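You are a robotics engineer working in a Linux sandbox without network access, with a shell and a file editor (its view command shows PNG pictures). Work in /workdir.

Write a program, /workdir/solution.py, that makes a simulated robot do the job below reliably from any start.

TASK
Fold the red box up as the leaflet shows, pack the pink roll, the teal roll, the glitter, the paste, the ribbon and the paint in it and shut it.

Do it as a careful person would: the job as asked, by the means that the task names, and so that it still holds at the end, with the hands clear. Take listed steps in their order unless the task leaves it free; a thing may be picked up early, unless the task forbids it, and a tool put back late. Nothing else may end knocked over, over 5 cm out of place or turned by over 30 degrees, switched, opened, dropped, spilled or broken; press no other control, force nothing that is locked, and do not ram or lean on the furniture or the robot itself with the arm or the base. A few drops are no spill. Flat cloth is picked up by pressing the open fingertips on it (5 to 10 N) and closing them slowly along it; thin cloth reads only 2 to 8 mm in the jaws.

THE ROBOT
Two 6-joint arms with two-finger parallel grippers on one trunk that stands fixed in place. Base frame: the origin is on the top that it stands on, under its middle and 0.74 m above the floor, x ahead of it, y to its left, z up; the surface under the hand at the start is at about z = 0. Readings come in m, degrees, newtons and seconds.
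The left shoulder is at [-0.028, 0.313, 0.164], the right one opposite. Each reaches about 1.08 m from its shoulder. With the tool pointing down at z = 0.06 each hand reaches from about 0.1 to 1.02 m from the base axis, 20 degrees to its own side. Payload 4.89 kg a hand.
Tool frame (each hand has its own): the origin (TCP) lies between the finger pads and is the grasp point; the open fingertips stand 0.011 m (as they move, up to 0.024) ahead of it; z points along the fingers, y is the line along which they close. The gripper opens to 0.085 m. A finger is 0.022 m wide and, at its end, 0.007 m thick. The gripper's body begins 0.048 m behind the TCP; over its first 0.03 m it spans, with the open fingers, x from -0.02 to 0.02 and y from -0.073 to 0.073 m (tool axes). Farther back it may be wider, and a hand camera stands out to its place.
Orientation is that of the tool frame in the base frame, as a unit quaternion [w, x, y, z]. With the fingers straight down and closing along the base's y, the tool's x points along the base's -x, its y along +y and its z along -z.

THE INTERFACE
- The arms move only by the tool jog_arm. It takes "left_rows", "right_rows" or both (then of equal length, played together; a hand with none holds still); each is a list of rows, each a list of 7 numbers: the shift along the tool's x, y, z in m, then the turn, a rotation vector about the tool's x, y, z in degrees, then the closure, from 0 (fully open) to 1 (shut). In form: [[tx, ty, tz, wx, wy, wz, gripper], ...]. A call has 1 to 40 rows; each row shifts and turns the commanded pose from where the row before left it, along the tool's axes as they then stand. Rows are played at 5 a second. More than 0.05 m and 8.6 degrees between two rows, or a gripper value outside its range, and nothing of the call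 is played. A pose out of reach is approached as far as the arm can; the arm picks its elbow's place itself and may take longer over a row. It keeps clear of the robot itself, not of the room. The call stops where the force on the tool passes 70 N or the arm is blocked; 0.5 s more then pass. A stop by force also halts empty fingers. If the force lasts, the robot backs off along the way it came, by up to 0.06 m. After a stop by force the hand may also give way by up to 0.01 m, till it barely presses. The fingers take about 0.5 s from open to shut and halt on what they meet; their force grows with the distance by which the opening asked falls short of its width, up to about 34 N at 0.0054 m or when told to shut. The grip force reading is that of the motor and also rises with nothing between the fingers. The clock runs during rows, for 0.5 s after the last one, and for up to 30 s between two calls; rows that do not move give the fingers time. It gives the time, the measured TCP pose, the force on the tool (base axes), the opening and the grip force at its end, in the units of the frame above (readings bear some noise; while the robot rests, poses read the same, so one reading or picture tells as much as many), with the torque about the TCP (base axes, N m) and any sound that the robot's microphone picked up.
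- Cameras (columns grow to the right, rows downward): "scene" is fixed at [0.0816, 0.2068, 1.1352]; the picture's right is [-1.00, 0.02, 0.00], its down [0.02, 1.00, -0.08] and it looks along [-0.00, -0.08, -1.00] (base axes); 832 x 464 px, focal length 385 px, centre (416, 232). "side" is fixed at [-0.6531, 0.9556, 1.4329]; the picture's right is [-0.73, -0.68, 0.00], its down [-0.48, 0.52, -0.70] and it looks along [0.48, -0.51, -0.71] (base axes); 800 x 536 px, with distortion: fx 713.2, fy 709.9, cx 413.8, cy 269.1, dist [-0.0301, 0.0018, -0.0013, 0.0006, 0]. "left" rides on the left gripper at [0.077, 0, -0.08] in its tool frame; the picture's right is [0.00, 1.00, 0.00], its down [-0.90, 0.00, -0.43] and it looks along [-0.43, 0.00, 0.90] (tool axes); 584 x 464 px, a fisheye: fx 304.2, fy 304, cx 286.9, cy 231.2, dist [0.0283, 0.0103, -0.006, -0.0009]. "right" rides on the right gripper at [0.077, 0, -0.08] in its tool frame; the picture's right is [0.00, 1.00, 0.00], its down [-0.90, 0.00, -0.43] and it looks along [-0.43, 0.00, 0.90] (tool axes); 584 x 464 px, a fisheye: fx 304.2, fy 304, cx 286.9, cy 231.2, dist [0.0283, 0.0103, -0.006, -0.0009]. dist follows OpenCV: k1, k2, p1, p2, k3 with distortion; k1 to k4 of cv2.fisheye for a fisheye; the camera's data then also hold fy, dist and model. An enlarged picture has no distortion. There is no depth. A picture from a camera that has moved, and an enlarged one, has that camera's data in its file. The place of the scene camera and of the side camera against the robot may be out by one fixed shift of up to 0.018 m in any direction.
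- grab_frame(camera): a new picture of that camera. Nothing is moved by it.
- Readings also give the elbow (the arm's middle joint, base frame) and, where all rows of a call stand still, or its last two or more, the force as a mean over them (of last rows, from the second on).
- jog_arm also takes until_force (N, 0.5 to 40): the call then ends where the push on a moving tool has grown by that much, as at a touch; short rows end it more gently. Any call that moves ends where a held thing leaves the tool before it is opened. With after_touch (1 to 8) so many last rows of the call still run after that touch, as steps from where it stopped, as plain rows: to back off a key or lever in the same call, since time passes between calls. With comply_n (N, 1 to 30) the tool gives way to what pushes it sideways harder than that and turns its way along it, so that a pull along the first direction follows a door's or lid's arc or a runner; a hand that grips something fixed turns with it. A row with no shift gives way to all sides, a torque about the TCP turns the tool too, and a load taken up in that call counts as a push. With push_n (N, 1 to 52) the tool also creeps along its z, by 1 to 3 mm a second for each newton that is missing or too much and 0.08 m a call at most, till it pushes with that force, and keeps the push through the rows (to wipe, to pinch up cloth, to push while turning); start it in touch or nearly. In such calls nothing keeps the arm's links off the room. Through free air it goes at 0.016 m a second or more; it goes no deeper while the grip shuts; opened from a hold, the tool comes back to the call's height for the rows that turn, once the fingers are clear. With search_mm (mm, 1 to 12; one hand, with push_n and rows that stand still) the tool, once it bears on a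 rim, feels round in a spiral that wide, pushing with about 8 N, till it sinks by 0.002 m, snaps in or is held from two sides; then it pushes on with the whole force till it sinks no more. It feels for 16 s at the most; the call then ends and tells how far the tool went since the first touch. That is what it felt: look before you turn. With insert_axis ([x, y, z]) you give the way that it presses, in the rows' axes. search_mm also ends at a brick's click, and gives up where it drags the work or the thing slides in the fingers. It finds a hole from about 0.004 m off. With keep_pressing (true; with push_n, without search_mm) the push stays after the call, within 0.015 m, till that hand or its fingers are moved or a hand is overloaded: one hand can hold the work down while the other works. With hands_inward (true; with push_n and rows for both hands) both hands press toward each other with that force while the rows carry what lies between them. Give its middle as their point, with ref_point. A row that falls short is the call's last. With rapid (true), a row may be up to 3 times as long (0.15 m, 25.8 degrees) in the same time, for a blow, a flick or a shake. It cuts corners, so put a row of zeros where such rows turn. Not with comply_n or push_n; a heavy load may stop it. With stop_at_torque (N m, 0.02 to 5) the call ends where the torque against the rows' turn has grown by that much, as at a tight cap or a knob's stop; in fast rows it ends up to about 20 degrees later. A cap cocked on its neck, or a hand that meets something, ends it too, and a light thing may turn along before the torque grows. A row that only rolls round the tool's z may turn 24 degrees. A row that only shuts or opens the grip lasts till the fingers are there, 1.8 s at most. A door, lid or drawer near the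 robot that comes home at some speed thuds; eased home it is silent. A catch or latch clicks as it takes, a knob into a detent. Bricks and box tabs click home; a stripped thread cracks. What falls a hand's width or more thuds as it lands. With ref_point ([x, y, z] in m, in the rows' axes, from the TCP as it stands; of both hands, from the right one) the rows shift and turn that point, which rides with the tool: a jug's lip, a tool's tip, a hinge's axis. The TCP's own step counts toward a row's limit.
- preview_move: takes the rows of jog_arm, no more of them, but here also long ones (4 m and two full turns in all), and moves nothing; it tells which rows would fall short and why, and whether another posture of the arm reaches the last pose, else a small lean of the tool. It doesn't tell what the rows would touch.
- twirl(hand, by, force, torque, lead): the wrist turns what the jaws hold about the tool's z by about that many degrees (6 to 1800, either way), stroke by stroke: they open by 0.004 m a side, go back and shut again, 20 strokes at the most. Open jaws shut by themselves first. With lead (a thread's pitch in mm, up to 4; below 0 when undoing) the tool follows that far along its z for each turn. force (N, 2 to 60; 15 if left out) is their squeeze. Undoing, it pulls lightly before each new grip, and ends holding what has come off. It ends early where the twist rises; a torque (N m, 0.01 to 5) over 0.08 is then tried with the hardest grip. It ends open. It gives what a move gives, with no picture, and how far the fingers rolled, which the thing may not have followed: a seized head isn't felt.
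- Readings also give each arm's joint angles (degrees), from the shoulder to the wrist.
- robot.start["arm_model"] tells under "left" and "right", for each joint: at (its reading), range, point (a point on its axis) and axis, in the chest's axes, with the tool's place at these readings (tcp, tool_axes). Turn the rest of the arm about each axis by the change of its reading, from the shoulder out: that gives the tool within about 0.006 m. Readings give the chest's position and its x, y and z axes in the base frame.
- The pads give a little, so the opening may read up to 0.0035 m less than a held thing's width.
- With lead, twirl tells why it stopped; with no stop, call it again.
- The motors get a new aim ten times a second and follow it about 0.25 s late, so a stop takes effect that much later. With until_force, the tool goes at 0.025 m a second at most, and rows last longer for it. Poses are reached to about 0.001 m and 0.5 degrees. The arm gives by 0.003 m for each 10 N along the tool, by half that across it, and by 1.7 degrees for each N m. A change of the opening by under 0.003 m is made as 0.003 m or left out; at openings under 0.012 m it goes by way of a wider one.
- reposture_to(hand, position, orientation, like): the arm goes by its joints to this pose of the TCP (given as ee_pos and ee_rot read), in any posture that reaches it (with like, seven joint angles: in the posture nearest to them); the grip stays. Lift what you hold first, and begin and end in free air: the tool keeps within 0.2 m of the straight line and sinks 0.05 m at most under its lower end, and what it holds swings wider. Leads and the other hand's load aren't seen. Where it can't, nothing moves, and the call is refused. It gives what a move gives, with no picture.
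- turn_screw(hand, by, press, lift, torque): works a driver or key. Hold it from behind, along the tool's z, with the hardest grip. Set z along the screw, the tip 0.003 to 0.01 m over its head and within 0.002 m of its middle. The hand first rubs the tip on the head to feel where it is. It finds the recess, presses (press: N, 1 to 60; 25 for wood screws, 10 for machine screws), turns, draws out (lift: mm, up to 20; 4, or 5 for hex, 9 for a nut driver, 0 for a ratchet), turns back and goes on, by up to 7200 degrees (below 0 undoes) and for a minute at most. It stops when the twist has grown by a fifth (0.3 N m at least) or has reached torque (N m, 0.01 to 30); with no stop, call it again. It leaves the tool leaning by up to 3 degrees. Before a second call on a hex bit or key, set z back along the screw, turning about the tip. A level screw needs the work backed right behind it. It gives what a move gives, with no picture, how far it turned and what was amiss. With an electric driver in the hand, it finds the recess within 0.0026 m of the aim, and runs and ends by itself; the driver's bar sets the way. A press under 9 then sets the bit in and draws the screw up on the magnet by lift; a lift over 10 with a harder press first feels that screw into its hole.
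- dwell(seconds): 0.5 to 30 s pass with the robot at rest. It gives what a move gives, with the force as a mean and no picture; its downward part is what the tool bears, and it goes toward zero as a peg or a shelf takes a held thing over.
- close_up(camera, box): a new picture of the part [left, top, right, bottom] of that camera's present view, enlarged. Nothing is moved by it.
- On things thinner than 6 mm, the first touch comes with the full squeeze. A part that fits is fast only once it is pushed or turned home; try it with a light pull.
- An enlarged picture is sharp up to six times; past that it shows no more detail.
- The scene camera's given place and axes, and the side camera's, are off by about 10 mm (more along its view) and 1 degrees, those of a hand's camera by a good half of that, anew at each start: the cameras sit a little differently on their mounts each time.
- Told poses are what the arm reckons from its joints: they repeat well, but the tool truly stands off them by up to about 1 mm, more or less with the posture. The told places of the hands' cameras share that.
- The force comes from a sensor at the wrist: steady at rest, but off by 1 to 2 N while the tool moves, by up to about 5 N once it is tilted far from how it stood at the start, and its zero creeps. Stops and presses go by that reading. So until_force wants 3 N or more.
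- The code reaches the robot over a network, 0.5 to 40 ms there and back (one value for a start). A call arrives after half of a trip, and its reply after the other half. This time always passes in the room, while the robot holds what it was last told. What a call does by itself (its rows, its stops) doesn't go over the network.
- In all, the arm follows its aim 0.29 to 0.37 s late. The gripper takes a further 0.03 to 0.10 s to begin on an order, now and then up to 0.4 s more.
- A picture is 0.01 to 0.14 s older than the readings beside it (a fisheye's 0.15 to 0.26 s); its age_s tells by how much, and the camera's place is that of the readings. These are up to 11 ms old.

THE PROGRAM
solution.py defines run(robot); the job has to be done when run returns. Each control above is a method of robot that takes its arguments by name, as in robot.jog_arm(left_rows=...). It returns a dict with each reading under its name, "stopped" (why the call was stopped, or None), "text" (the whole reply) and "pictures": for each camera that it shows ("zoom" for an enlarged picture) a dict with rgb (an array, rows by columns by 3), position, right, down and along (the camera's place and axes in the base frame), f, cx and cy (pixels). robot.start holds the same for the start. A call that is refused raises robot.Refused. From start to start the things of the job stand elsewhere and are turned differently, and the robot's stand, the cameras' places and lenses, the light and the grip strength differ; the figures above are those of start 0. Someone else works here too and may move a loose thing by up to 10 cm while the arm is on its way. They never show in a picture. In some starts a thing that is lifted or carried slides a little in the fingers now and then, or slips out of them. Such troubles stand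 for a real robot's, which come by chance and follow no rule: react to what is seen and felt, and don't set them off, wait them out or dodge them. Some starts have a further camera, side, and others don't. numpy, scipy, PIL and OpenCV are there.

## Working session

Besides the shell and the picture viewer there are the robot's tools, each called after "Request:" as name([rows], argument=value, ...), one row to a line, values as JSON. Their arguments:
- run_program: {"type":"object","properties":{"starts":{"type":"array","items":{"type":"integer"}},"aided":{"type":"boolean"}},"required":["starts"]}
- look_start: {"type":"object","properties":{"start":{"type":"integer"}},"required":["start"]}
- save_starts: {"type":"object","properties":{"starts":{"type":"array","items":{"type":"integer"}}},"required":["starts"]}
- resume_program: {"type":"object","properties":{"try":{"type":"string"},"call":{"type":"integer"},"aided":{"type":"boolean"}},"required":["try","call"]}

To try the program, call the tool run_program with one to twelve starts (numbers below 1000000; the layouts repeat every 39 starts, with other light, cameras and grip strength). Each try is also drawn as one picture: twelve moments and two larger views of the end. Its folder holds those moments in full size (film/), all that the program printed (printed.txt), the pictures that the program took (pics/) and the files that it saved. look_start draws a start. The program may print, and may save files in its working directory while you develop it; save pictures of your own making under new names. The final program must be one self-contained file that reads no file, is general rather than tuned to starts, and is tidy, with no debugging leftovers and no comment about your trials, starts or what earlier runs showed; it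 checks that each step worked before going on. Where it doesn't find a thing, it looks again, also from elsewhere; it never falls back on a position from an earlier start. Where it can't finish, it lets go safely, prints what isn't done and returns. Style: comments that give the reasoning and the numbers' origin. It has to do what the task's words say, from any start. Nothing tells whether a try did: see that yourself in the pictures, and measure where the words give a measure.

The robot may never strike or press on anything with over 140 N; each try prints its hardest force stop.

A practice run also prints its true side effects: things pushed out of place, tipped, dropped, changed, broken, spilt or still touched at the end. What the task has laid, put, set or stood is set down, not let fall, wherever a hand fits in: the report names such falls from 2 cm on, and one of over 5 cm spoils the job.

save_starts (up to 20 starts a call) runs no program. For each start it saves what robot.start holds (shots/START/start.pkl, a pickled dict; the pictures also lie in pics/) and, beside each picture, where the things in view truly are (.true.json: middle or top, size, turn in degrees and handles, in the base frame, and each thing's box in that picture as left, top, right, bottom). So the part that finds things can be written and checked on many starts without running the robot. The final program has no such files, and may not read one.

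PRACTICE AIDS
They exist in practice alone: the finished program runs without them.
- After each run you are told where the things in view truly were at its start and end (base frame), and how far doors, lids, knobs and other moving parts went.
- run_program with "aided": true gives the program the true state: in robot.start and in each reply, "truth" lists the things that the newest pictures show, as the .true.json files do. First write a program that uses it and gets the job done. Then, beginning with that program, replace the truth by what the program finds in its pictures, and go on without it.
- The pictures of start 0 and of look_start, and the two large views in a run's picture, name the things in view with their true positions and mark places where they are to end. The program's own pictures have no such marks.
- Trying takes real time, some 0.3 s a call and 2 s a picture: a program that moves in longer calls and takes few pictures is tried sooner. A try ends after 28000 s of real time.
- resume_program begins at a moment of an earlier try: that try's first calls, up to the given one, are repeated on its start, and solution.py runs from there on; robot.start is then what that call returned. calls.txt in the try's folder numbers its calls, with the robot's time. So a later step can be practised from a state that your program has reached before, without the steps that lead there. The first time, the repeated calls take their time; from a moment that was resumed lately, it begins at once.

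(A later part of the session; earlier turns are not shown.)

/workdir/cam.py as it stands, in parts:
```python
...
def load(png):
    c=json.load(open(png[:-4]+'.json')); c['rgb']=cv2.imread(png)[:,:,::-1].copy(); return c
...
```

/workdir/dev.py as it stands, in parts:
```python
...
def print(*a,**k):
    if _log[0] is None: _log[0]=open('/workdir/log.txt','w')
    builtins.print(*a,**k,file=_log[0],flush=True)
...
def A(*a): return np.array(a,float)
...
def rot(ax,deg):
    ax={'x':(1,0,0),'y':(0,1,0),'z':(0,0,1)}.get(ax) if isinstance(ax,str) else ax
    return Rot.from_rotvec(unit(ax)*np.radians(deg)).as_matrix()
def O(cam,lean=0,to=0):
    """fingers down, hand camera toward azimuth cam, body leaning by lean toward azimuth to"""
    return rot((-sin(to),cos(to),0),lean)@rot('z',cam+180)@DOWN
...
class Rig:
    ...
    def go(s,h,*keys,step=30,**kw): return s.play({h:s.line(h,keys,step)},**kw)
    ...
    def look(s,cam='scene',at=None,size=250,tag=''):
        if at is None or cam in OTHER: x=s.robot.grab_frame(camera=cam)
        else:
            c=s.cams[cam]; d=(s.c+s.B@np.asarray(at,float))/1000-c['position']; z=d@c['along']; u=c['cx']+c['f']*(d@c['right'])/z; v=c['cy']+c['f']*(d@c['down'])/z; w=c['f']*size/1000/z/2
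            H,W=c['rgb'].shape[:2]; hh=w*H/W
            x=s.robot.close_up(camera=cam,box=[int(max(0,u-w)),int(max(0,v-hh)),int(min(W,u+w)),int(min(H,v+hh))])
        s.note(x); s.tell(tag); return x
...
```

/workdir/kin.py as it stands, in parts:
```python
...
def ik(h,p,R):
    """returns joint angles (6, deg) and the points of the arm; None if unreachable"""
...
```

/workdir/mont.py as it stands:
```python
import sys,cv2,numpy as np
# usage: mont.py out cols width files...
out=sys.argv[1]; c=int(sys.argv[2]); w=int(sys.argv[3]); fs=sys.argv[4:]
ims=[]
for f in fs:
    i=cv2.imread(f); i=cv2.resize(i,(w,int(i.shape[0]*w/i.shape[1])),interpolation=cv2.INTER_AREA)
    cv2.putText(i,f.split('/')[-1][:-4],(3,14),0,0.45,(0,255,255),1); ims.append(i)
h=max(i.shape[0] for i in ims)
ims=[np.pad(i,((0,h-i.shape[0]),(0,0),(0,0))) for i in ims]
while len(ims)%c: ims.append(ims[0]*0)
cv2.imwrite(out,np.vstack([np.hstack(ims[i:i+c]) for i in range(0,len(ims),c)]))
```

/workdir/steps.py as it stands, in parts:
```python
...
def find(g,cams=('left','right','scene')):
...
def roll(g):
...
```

View /tmp/a.png

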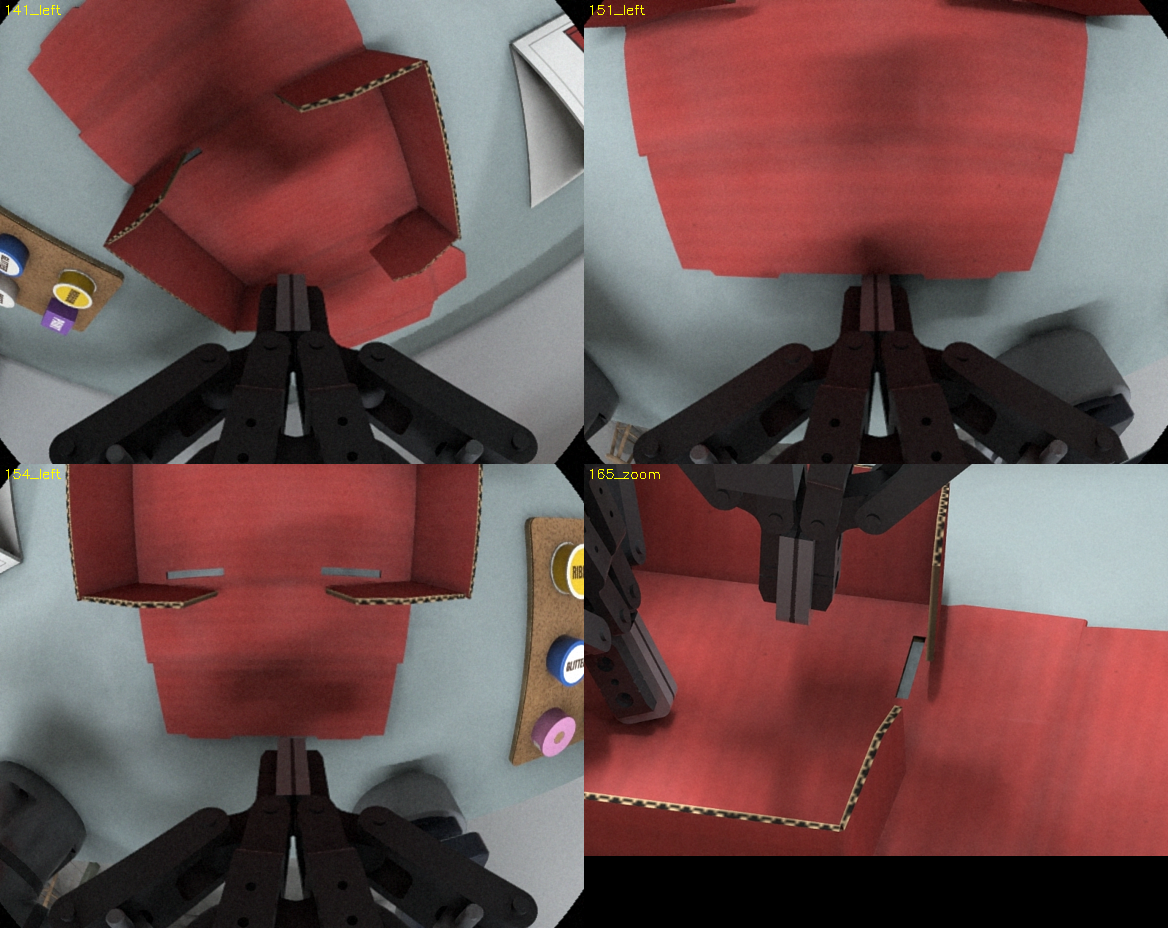

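```bash
cd /workdir
cat > solution.py <<'EOF'
import sys; sys.path.insert(0,'/workdir')
from steps import *
def shot(g,h,p,R):
    g.go(h,(p,R,85),(None,),(None,)); g.look(h)
def run(robot):
    g=Rig(robot); find(g)
    g.go('right',(A(220,-200,200),O(-60)))
    for p,c in(((20,-50,190),90),((-10,-10,110),135),((-20,0,190),180),((0,60,190),225),((0,60,130),270)): shot(g,'left',A(*p),O(c))
    g.go('left',(A(-40,60,200),O(180)))
    g.go('left',(A(-60,130,200),O(150)))
    for p,c in(((200,60,140),-90),((200,0,110),-45),((170,0,140),0),((170,-60,140),45),((170,-60,140),90),((100,-80,100),90)): shot(g,'right',A(*p),O(c))
EOF
```

```text
(no output)
```

Request:
resume_program(try="016_start1", call=19, aided=true)

```text
start 1: the program ran to its end; ended at 61 s after 26 calls; force stops 0; side effects: none; picture: runs/023_start1/film.png
truly, at the start (base frame, m): red box middle [0.154, 0.068, 0.002], turned -105.0 degrees; roll middle [0.065, -0.15, 0.017], turned -89.0 degrees; red box inside top [0.156, 0.067, 0.003], turned -105.0 degrees; roll middle [0.066, -0.226, 0.017], turned -89.0 degrees; glitter middle [0.137, -0.149, 0.018], turned -89.0 degrees; paste middle [0.138, -0.225, 0.018], turned -89.0 degrees; ribbon middle [0.209, -0.148, 0.017], turned -89.0 degrees; paint middle [0.21, -0.224, 0.017], turned -89.0 degrees; red box lid flap middle [0.422, -0.003, 0.002], turned to 0.0 degrees (shut 90.0, open 0.0); red box lid middle [0.337, 0.019, 0.002], turned to 0.0 degrees (shut 90.0, open 0.0); red box right lid wing middle [0.314, -0.08, 0.002], turned to 0.0 degrees (shut 90.0, open 0.0); red box left lid wing middle [0.366, 0.116, 0.002], turned to 0.0 degrees (shut 90.0, open 0.0); red box back wall middle [0.248, 0.043,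 0.002], turned to -0.0 degrees (shut 90.0, open 0.0); red box right back ear middle [0.219, -0.065, 0.002], turned to 0.0 degrees (shut 90.0, open 0.0); red box left back ear middle [0.277, 0.151, 0.002], turned to 0.0 degrees (shut 90.0, open 0.0); board of kit goods middle [0.137, -0.187, 0.004], turned -89.0 degrees
truly, at the end (base frame, m): red box middle [0.288, 0.057, 0.002], turned -105.0 degrees; roll middle [0.065, -0.15, 0.017], turned -89.0 degrees; red box inside top [0.29, 0.057, 0.003], turned -105.0 degrees; roll middle [0.066, -0.226, 0.017], turned -89.0 degrees; glitter middle [0.137, -0.149, 0.018], turned -89.0 degrees; paste middle [0.138, -0.225, 0.018], turned -89.0 degrees; ribbon middle [0.209, -0.148, 0.017], turned -89.0 degrees; paint middle [0.21, -0.224, 0.017], turned -89.0 degrees; red box back wall middle [0.382, 0.032, 0.002], turned to -0.0 degrees (shut 90.0, open 0.0); red box lid middle [0.471, 0.007, 0.002], turned to -0.0 degrees (shut 90.0, open 0.0); red box right back ear middle [0.352, -0.076, 0.002], turned to 0.1 degrees (shut 90.0, open 0.0); red box right lid wing middle [0.447, -0.091, 0.002], turned to 0.1 degrees (shut 90.0, open 0.0); red box left back ear middle [0.411, 0.14, 0.002], turned to 0.2 degrees (shut 90.0, open 0.0); red box right side middle [0.259, -0.051, 0.002], turned to 0.2 degrees (shut 90.0, open 0.0); red box left lid wing middle [0.5, 0.104, 0.002], turned to 0.2 degrees (shut 90.0, open 0.0); red box left side middle [0.318, 0.165, 0.002], turned to 0.2 degrees (shut 90.0, open 0.0)
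truly, parts that move: red box lid flap turns from 90 (shut) to 0 (open) degrees: 0 at the start, 0 to 0.1 on the way, 0.1 at the end; red box lid turns from 90 (shut) to 0 (open) degrees: 0 at the start, 0 to 0 on the way, -0 at the end; red box right lid wing turns from 90 (shut) to 0 (open) degrees: 0 at the start, 0 to 0.1 on the way, 0.1 at the end; red box left lid wing turns from 90 (shut) to 0 (open) degrees: 0 at the start, 0 to 0.2 on the way, 0.2 at the end; red box back wall turns from 90 (shut) to 0 (open) degrees: -0 at the start, -0 to -0 on the way, -0 at the end; red box right back ear turns from 90 (shut) to 0 (open) degrees: 0 at the start, 0 to 0.1 on the way, 0.1 at the end; red box left back ear turns from 90 (shut) to 0 (open) degrees: 0 at the start, 0 to 0.2 on the way, 0.2 at the end; red box front wall turns from 90 (shut) to 0 (open) degrees: 0 at the start, 0 to 0 on the way, 0 at the end
```

```bash
cd /workdir && cat log.txt; ls runs/023_start1/pics/; cat $(ls runs/023_start1/pics/*left.json | tail -1); python mont.py /tmp/a.png 4 400 $(ls runs/023_start1/pics/*.png | tail -11)
```

```text
  T  box [0.288, 0.057, 0.002] -15.0 tilt 0 
  T  box [0.288, 0.057, 0.002] -15.0 tilt 0 
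  T  box [0.288, 0.057, 0.002] -15.0 tilt 0 
  T  box [0.288, 0.057, 0.002] -15.0 tilt 0 
  T  box [0.288, 0.057, 0.002] -15.0 tilt 0 
  T  box [0.288, 0.057, 0.002] -15.0 tilt 0 
  T  box [0.288, 0.057, 0.002] -15.0 tilt 0 
  T  box [0.288, 0.057, 0.002] -15.0 tilt 0 
  T  box [0.288, 0.057, 0.002] -15.0 tilt 0 
  T  box [0.288, 0.057, 0.002] -15.0 tilt 0 
  T  box [0.288, 0.057, 0.002] -15.0 tilt 0 
  T  box [0.288, 0.057, 0.002] -15.0 tilt 0 
026_left.json
026_left.png
030_left.json
030_left.png
032_left.json
032_left.png
034_left.json
034_left.png
037_left.json
037_left.png
039_left.json
039_left.png
044_right.json
044_right.png
047_right.json
047_right.png
049_right.json
049_right.png
051_right.json
051_right.png
054_right.json
054_right.png
056_right.json
056_right.png
{"position": [0.2835, 0.0413, 0.2102], "right": [-0.9654, 0.2609, 0.0026], "down": [0.2364, 0.8707, 0.4313], "along": [0.1103, 0.4171, -0.9022], "f": 304.2, "cx": 286.9, "cy": 231.2, "fy": 304.0, "dist": [0.0283, 0.0103, -0.006, -0.0009], "model": "fisheye", "age_s": 0.213}
```

View /tmp/a.png

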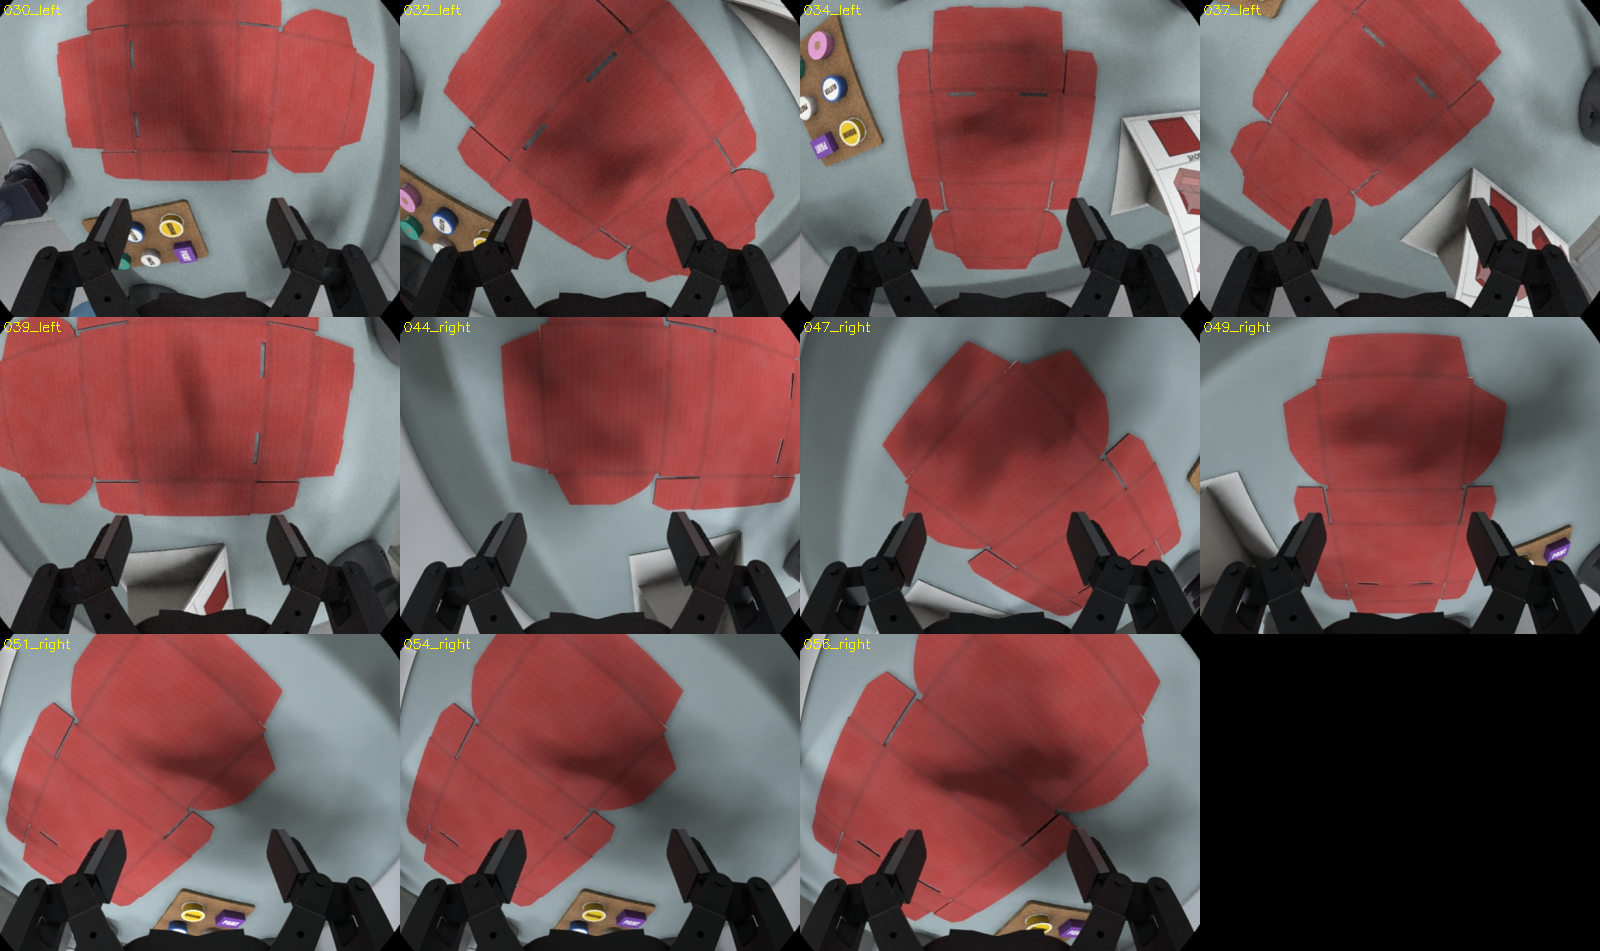

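```bash
cd /workdir && python - <<'EOF'
import pickle,json,glob,numpy as np,kin
from dev import O,rot,A
d=pickle.load(open('shots/1/start.pkl','rb'))
for h in('left','right'):
    m=d['arm_model'][h]; print(h,[(j['at'],j['range']) for j in m['joints']] if 'joints' in m else m)
for f in sorted(glob.glob('runs/023_start1/pics/*.json')):
    c=json.load(open(f)); a=np.array(c['along']); print(f[-14:],c['position'],round(np.degrees(np.arctan2(-a[1],-a[0]))+15,1))
B=rot('z',-15); c=A(288,57,0)
for p,cm in(((200,60,140),-90),((170,0,140),0),((170,-60,140),45),((170,-60,140),90)): print(cm,kin.ik('right',(c+B@A(*p))/1000,B@O(cm))[0])
for p,cm in(((20,-50,190),90),((0,60,130),270)): print(cm,kin.ik('left',(c+B@A(*p))/1000,B@O(cm))[0])
S=np.array([[*pickle.load(open(f'shots/{s}/start.pkl','rb'))[h+'_ee_pos'],*pickle.load(open(f'shots/{s}/start.pkl','rb'))[h+'_joint angles']] for s in range(39) for h in('left','right')])
np.set_printoptions(precision=2,suppress=True)
for i in(0,1): print(S[i::2].min(0),S[i::2].max(0))
EOF
```

```text
left {'at': [41.17, 7.9, 0.0, 83.82, 91.73, 90.0, 41.2], 'range': [[-170.0, 170.0], [-95.0, 112.0], [0.0, 0.0], [2.0, 164.0], [-66.0, 273.0], [-170.0, 170.0], [-175.0, 175.0]], 'point': [[0.06, 0.42, 0.0], [-0.0308, 0.3161, 0.0], [-0.0308, 0.3161, 0.0], [0.0993, 0.3763, 0.421], [0.3943, 0.1184, 0.4092], [0.3107, 0.0228, 0.4092], [0.386, -0.0431, 0.3092]], 'axis': [[0.0, 0.0, -1.0], [0.6583, 0.7528, 0.0], [0.0, 0.0, 0.0], [0.6583, 0.7528, 0.0], [-0.6583, -0.7528, 0.0], [0.7528, -0.6583, 0.0001], [-0.0001, 0.0001, 1.0]], 'slides': [False, False, False, False, False, False, False], 'tcp': [0.386, -0.0431, 0.1672], 'tool_axes': [[-1.0, -0.0005, -0.0001], [-0.0005, 1.0, -0.0001], [0.0001, -0.0001, -1.0]]}
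right {'at': [-18.69, -39.34, 0.0, 117.74, 78.74, 90.07, -18.63], 'range': [[-170.0, 170.0], [-95.0, 112.0], [0.0, 0.0], [2.0, 164.0], [-66.0, 273.0], [-170.0, 170.0], [-175.0, 175.0]], 'point': [[0.06, -0.42, 0.0], [0.1042, -0.2893, 0.0], [0.1042, -0.2893, 0.0], [-0.193, -0.3271, 0.3287], [0.1708, -0.4501, 0.4075], [0.2115, -0.3298, 0.4075], [0.3067, -0.3621, 0.3081]], 'axis': [[0.0, 0.0, 1.0], [0.3204, 0.9473, 0.0], [0.0, 0.0, 0.0], [0.3204, 0.9473, 0.0], [-0.3204, -0.9473, 0.0], [-0.9473, 0.3204, -0.0059], [0.0052, -0.003, -1.0]], 'slides': [False, False, False, False, False, False, False], 'tcp': [0.3075, -0.3625, 0.1661], 'tool_axes': [[-1.0, 0.0009, -0.0052], [0.0009, 1.0, -0.003], [0.0052, -0.003, -1.0]]}
/026_left.json [0.1741, 0.1665, 0.17] 149.9
/030_left.json [0.3143, 0.0781, 0.2694] 89.6
/032_left.json [0.2381, 0.1174, 0.1901] 133.9
/034_left.json [0.1948, 0.0828, 0.2705] 180.3
/037_left.json [0.2374, 0.0775, 0.2706] -134.8
/039_left.json [0.2835, 0.0413, 0.2102] -89.8
044_right.json [0.477, -0.0114, 0.22] -90.0
047_right.json [0.5202, -0.0618, 0.1905] -45.2
049_right.json [0.5273, -0.0067, 0.221] 0.2
051_right.json [0.5064, -0.0052, 0.2208] 42.4
054_right.json [0.5061, -0.0041, 0.2209] 42.4
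056_right.json [0.457, 0.0487, 0.18] 42.3
-90 [ 36.   25.4  89.7 115.   90.  -39. ]
0 [  34.6   17.1  101.6  118.7   90.  -130.4]
45 [  30.3   10.5  110.2  120.7   90.  -179.7]
90 [ 30.3  10.5 110.2 120.7  90.  135.3]
90 [ 44.3  -0.1 113.7 113.6  90.  -60.7]
270 [ 31.3  -8.5 131.3 122.8  90.  106.3]
[ 0.38 -0.09  0.3  33.6   3.3   0.   68.   80.4  89.9  33.6 ] [ 0.47 -0.    0.4  43.9  20.    0.   91.6  96.6  90.1  43.9 ]
[  0.26  -0.4    0.27 -36.3  -46.8    0.   104.4   62.8   89.9  -36.2 ] [  0.38  -0.28   0.4    0.8  -22.8    0.   124.5   96.4   90.2    0.7 ]
```

```bash
cd /workdir
cat > vis.py <<'EOF'
import numpy as np, cv2
from scipy.ndimage import map_coordinates
from scipy.optimize import least_squares
from dev import A,rot,sin,cos,Z,unit
from scipy.spatial.transform import Rotation as Rot
HALF=1.5
def both(half): return half+[(u,-v) for u,v in half[::-1]]
G=dict(side=137.5,ear0=89.5,ear1=136,earL=125.5,chu=105.5,chv=126,fw=86.5,iw0=82,iw1=80,ie=178,bw=86,fe=297.7,f0=76,f1=66,we=124,
       wing=[(128,82),(129.5,90),(135,100),(150,113),(176,124),(232,124),(249,82)])
def build(G):
    """name: parent, a point of the crease, the direction in which the panel lies from it, outline, indices of cut edges"""
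    g=type('g',(),G); P={}
    P['base']=(None,None,None,both([(-71.5,86.4),(71.5,86.4)]),[])
    for s,n in((1,'L'),(-1,'R')):
        P[n+'s']=('base',(0,86.4*s),(0,s),[(-68.3,86.4*s),(-68.3,g.side*s),(68.3,g.side*s),(68.3,86.4*s)],[1])
        for a,m in((-1,'f'),(1,'b')):
            P[n+m]=(n+'s',(68.3*a,0),(a,0),[(u*a,v*s) for u,v in((68.3,g.ear0),(g.earL,g.ear0),(g.earL,g.chv),(g.chu,g.ear1),(68.3,g.ear1))],[0,1,2,3])
    P['F']=('base',(-71.5,0),(-1,0),both([(-71.5,g.fw),(-122.5,g.fw)]),[0,2])
    P['T']=('F',(-122.5,0),(-1,0),both([(-122.5,g.iw0),(-128.8,g.iw0)]),[])
    P['I']=('T',(-128.8,0),(-1,0),both([(-128.8,g.iw0),(-g.ie,g.iw1),(-g.ie,66),(-g.ie,27)]),[0,1,3,5,6])
    P['B']=('base',(71.5,0),(1,0),both([(71.5,g.bw),(122.5,g.bw)]),[0,2])
    P['Lid']=('B',(122.5,0),(1,0),both([(122.5,82),(255.4,82)]),[])
    P['Fl']=('Lid',(255.4,0),(1,0),both([(255.4,g.f0),(g.fe,g.f1)]),[0,1,2])
    for s,n in((1,'L'),(-1,'R')): P[n+'w']=('Lid',(0,82*s),(0,s),[(u,v*s) for u,v in g.wing],range(len(g.wing)-1))
    return P
class Model:
    def __init__(s,G=G,gap=5):
        s.P=build(G); s.names=list(s.P); pts=[]
        for i,(n,(par,hp,hd,poly,cut)) in enumerate(s.P.items()):
            poly=np.array(poly,float)
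            for e in cut:
                a,b=poly[e],poly[(e+1)%len(poly)]; L=np.linalg.norm(b-a); out=A(b[1]-a[1],a[0]-b[0])/L
                out*=np.sign(out@(a-poly.mean(0))); k=max(1,int((L-4)/gap))
                for t in (2+(np.arange(k)+0.5)*(L-4)/k)/L: pts.append([*(a+(b-a)*t),*out,i,e])
        s.pts=np.array(pts); s.own=s.pts[:,4].astype(int)
    def frames(s,st):
        """st: x,y,yaw and crease angles -> rotation and shift of every panel (flat u,v,0 at mid thickness -> base frame)"""
        F={'base':(rot('z',st['yaw']),A(st['x'],st['y'],st.get('z',0)+HALF))}
        for n,(par,hp,hd,_,_) in s.P.items():
            if par:
                R=rot((hd[1],-hd[0],0),st.get(n,0)); p=A(*hp,0); Rp,tp=F[par]; F[n]=(Rp@R,Rp@(p-R@p)+tp)
        return np.array([F[n][0] for n in s.names]),np.array([F[n][1] for n in s.names])
    def points(s,fr,idx,face,off=0):
        q=s.pts[idx]; loc=np.c_[q[:,:2]+off*q[:,2:4],face*HALF]; o=s.own[idx]
        return np.einsum('nij,nj->ni',fr[0][o],loc)+fr[1][o]
    def hidden(s,fr,eye,X,own):
        hid=np.zeros(len(X),bool)
        for i,n in enumerate(s.names):
            e=(eye-fr[1][i])@fr[0][i]; x=(X-fr[1][i])@fr[0][i]; poly=np.array(s.P[n][3],float)
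            z=np.sign(e[2])*HALF; t=(e[2]-z)/(e[2]-x[:,2]+1e-9); q=e[:2]+t[:,None]*(x[:,:2]-e[:2])
            d=np.roll(poly,-1,0)-poly; c=(d[:,0]*(q[:,None,1]-poly[:,1])-d[:,1]*(q[:,None,0]-poly[:,0]))/np.linalg.norm(d,axis=1)
            hid|=((c>-2).all(1)|(c<2).all(1))&(t>0)&(t<0.98)&(own!=i)
        return hid
class View:
    def __init__(s,pic,hand):
        s.hand=hand; s.pic=pic; s.pos=np.array(pic['position'])*1000; s.axes=np.array([pic['right'],pic['down'],pic['along']]).T
        u,_,v=np.linalg.svd(s.axes); s.axes=u@v
        im=cv2.GaussianBlur(pic['rgb'].astype(np.float32),(0,0),0.7); s.diff=im[...,0]-im[...,1]; s.sum=im[...,0]+im[...,1]; s.H,s.W=s.diff.shape
    def pose(s,fix):
        return s.pos+s.axes@fix[:3],s.axes@Rot.from_rotvec(np.radians(fix[3:6])).as_matrix()
    def project(s,X,fix):
        p,R=s.pose(fix); d=(X-p)@R; c=s.pic; r=np.hypot(d[...,0],d[...,1])+1e-9
        if c.get('model')=='fisheye':
            t=np.arctan2(r,d[...,2]); k=c['dist']; m=t*(1+k[0]*t**2+k[1]*t**4+k[2]*t**6+k[3]*t**8)/r
        else: m=1/np.maximum(d[...,2],1)
        return np.stack([c['cx']+c['f']*d[...,0]*m,c['cy']+c.get('fy',c['f'])*d[...,1]*m],-1)
    def at(s,img,uv): return map_coordinates(img,[uv[...,1],uv[...,0]],order=1,mode='nearest')
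def match(M,V,st,fix,reach):
    """for the model's visible edge points: where the red face ends in the picture, within reach (mm)"""
    fr=M.frames(st); eye=V.pose(fix)[0]; idx=np.arange(len(M.pts))
    nrm=fr[0][M.own][:,:,2]; ray=eye-M.points(fr,idx,idx*0); dist=np.linalg.norm(ray,axis=1); c=(ray*nrm).sum(1)/dist; face=np.sign(c)
    X=M.points(fr,idx,face); uv=V.project(X,fix); q=M.pts
    tang=np.einsum('nij,nj->ni',fr[0][M.own],np.c_[-q[:,3],q[:,2],0*idx]); t=V.project(X+tang,fix)-uv
    n=np.c_[t[:,1],-t[:,0]]/np.linalg.norm(t,axis=1)[:,None]; o=((V.project(M.points(fr,idx,face,1),fix)-uv)*n).sum(1); n*=np.sign(o)[:,None]
    ok=(abs(c)>0.2)&(uv[:,0]>6)&(uv[:,0]<V.W-7)&(uv[:,1]>6)&(uv[:,1]<V.H-7)&~M.hidden(fr,eye,X,M.own)
    idx,face,uv,n,dist=idx[ok],face[ok],uv[ok],n[ok],dist[ok]; px=V.pic['f']/dist
    span=np.maximum(reach*px,2.5); K=int(np.ceil(span.max(initial=1)))+4; T=np.arange(-K,K+0.1,0.5)
    P=uv[:,None]+T[None,:,None]*n[:,None]; D=V.at(V.diff,P); S=V.at(V.sum,P); ratio=D/(S+10)
    w=5; Din,Dout,rin,rout,Sout=D[:,:-2*w-1],D[:,2*w+1:],ratio[:,:-2*w-1],ratio[:,2*w+1:],S[:,2*w+1:]
    mid=(Din+Dout)/2; a,b=D[:,w:-w-1]-mid,D[:,w+1:-w]-mid; pos=T[w:-w-1]+0.5*a/(a-b+1e-6)
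    good=(a>0)&(b<=0)&(rin>0.3)&(rout<0.2)&(Din-Dout>20)&(Sout>90)&(abs(pos)<span[:,None])
    j=np.argmin(np.where(good,abs(pos),1e9),1); r=np.arange(len(j)); hit=good[r,j]
    return dict(idx=idx[hit],face=face[hit],n=n[hit],uv=(uv+pos[r,j][:,None]*n)[hit],px=px[hit],tried=idx)
def fit(M,views,st,fixes,free,cal=(),reaches=(12,8,4,2.5,2)):
    """free: name -> prior sigma; cal: hands whose camera mount is fitted too"""
    st=dict(st); fixes={h:f.copy() for h,f in fixes.items()}; names=list(free)
    x0=np.r_[[st.get(n,0) for n in names],np.zeros(6*len(cal))]; sig=np.r_[[free[n] for n in names],[5,5,5,.6,.6,.6]*len(cal)]
    x=np.r_[x0[:len(names)],[v for h in cal for v in fixes[h]]]
    def put(x):
        st.update(zip(names,x))
        for i,h in enumerate(cal): fixes[h]=x[len(names)+6*i:][:6]
    def edge(ms):
        fr=M.frames(st); return [((V.project(M.points(fr,m['idx'],m['face']),fixes[V.hand])-m['uv'])*m['n']).sum(1) for V,m in zip(views,ms)]
    for reach in reaches:
        put(x); ms=[match(M,V,st,fixes[V.hand],reach) for V in views]
        def res(x): put(x); return np.r_[np.concatenate(edge(ms)),0.5*(x-x0)/sig]
        x=least_squares(res,x,loss='cauchy',f_scale=max(0.5,reach/4),x_scale=sig,max_nfev=8).x
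    put(x); return st,fixes,ms,edge(ms)
EOF
cat > t_vis.py <<'EOF'
import glob,cam,time,builtins
from vis import *
import vis
np.set_printoptions(precision=2,suppress=True)
fs=sorted(glob.glob('runs/023_start1/pics/*.png'))[1:]
views=[View(cam.load(f),'left' if 'left' in f else 'right') for f in fs]
M=Model(); fx={h:np.zeros(6) for h in('left','right')}; t=time.time()
st,fx,ms,rs=fit(M,views,dict(x=290,y=55,yaw=-14),fx,dict(x=50,y=50,yaw=20),cal=('left','right'))
print(time.time()-t,st,fx)
for m,r in zip(ms,rs): print(len(m['tried']),len(r),'%.2f'%np.median(abs(r)),end=' | ')
idx=np.concatenate([m['idx'] for m in ms]); r=-np.concatenate([r/m['px'] for r,m in zip(rs,ms)])
ms=[match(M,V,st,fx[V.hand],5) for V in views]; fr=M.frames(st)
idx=np.concatenate([m['idx'] for m in ms]); r=-np.concatenate([((V.project(M.points(fr,m['idx'],m['face']),fx[V.hand])-m['uv'])*m['n']).sum(1)/m['px'] for V,m in zip(views,ms)])
print()
for i,n in enumerate(M.names):
    print(n,' '.join('e%d:%.1f(%d)'%(e,np.median(r[k]),k.sum()) for e in M.P[n][4] if (k:=(M.own[idx]==i)&(M.pts[idx,5]==e)).any()))
# rectified median picture
res=0.25; us=np.arange(305,-190,-res); vs=np.arange(145,-145,-res); U,Vv=np.meshgrid(us,vs,indexing='xy')
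X=np.stack([U,Vv,U*0+3],-1)@rot('z',st['yaw']).T+A(st['x'],st['y'],0); acc=0; ws=0
for V in views:
    uv=V.project(X,fx[V.hand]).astype(np.float32); im=cv2.remap(V.pic['rgb'],uv[...,0],uv[...,1],cv2.INTER_CUBIC).astype(np.float32)
    d=X-V.pos; w=(abs(d[...,2])/np.linalg.norm(d,axis=-1))**6/np.linalg.norm(d,axis=-1)**3*(uv[...,1]>2)*(uv[...,1]<280)*(uv[...,0]>2)*(uv[...,0]<581); acc=acc+im*w[...,None]; ws=ws+w
im=(acc/(ws[...,None]+1e-20)).clip(0,255).astype(np.uint8)[:,:,::-1].copy()
for n,p in M.P.items(): cv2.polylines(im,[np.int32([((305-u)/res*8,(145-v)/res*8) for u,v in p[3]])],True,(0,255,255),1,cv2.LINE_AA,3)
cv2.imwrite('/tmp/a.png',im[:640])
EOF
python t_vis.py
```

```text
1.3070628643035889 {'x': np.float64(289.88979803858433), 'y': np.float64(57.95332681035735), 'yaw': np.float64(-14.975542257510664)} {'left': array([-2.21, -1.05, -7.83,  0.09,  0.36, -0.2 ]), 'right': array([ 0.12,  1.6 , -0.27,  0.22,  0.15, -0.16])}
268 205 0.58 | 282 204 0.27 | 313 237 0.31 | 266 212 0.40 | 212 143 0.44 | 181 151 0.66 | 313 237 0.29 | 313 229 0.38 | 285 224 0.45 | 285 230 0.35 | 271 203 0.42 | 
base 
Ls e1:-0.1(239)
Lf e0:-0.8(17) e1:2.3(60) e2:0.9(27) e3:-0.5(54)
Lb e0:-0.5(92) e1:0.0(64) e2:-0.1(27) e3:-0.3(60)
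Rs e1:-0.2(205)
Rf e0:-1.7(16) e1:1.1(46) e2:0.3(24) e3:-0.6(48)
Rb e0:-0.7(82) e1:0.6(52) e2:-0.1(21) e3:-0.5(52)
F e0:-0.9(4) e2:0.0(6)
T 
I e0:0.8(72) e1:1.9(14) e3:1.9(65) e5:1.8(10) e6:1.3(54)
B e0:-0.1(74) e2:-0.1(69)
Lid 
Fl e0:0.5(48) e1:-0.1(192) e2:0.2(67)
Lw e0:0.1(11) e1:-0.2(11) e2:-0.6(33) e3:0.3(42) e4:1.1(87) e5:-0.3(57)
Rw e0:0.0(10) e1:0.0(9) e2:-0.9(28) e3:-0.1(33) e4:0.8(94) e5:-0.3(76)
```

View /tmp/a.png

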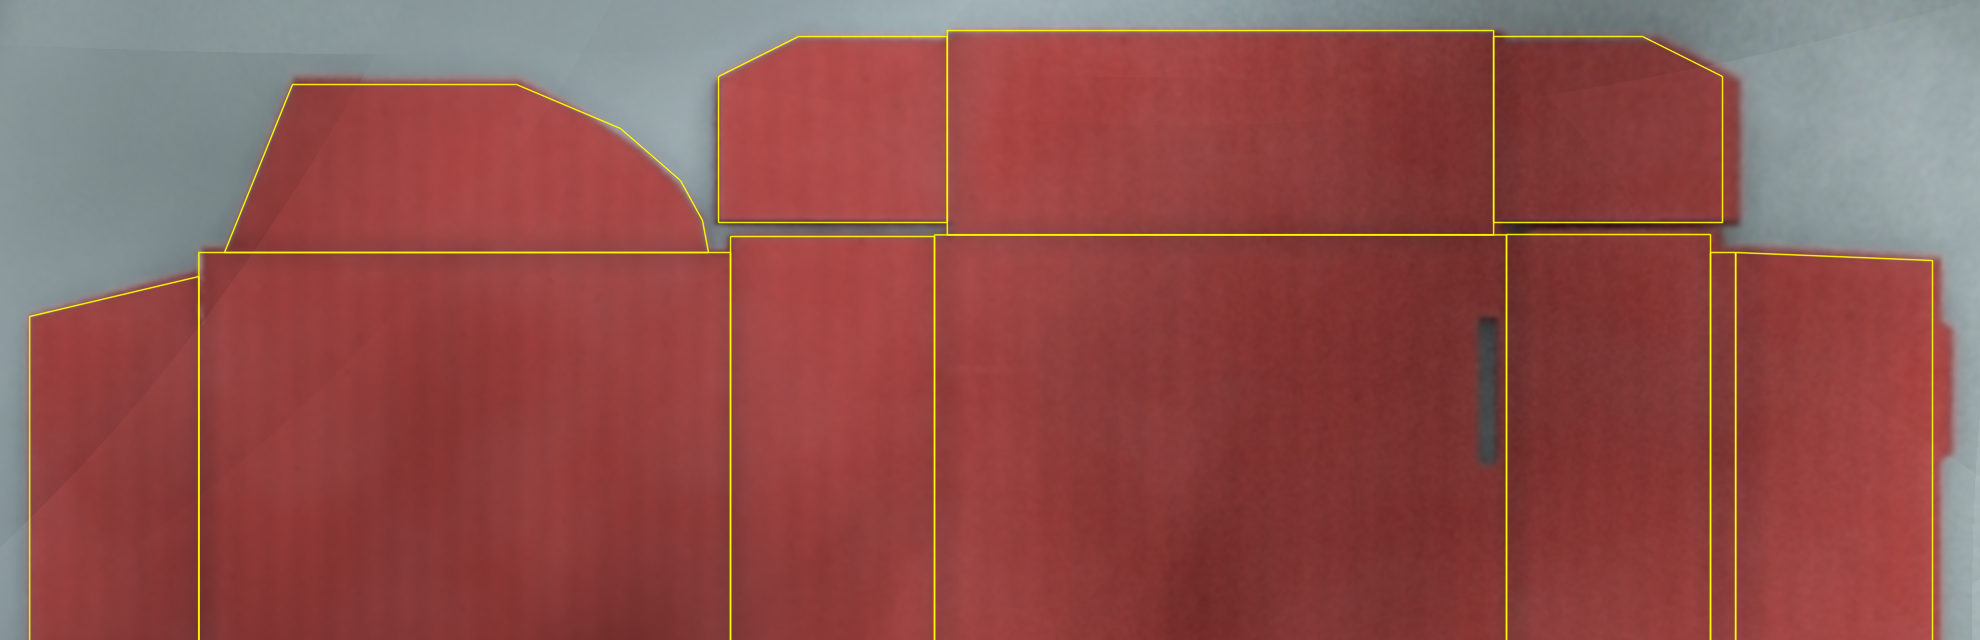

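```bash
cd /workdir; ls; wc -l *.py
```

```text
__pycache__
at.sh
cam.py
dev.py
geo.py
kin.py
lib.py
log.txt
map.py
mont.py
obst.py
pics
runs
shots
solution.py
start0
steps.py
summ.py
t_vis.py
vis.py
wp.py
   29 cam.py
  118 dev.py
   14 geo.py
   78 kin.py
   97 lib.py
   16 map.py
   11 mont.py
   18 obst.py
   11 solution.py
  107 steps.py
   14 summ.py
   25 t_vis.py
   98 vis.py
   29 wp.py
  665 total
```

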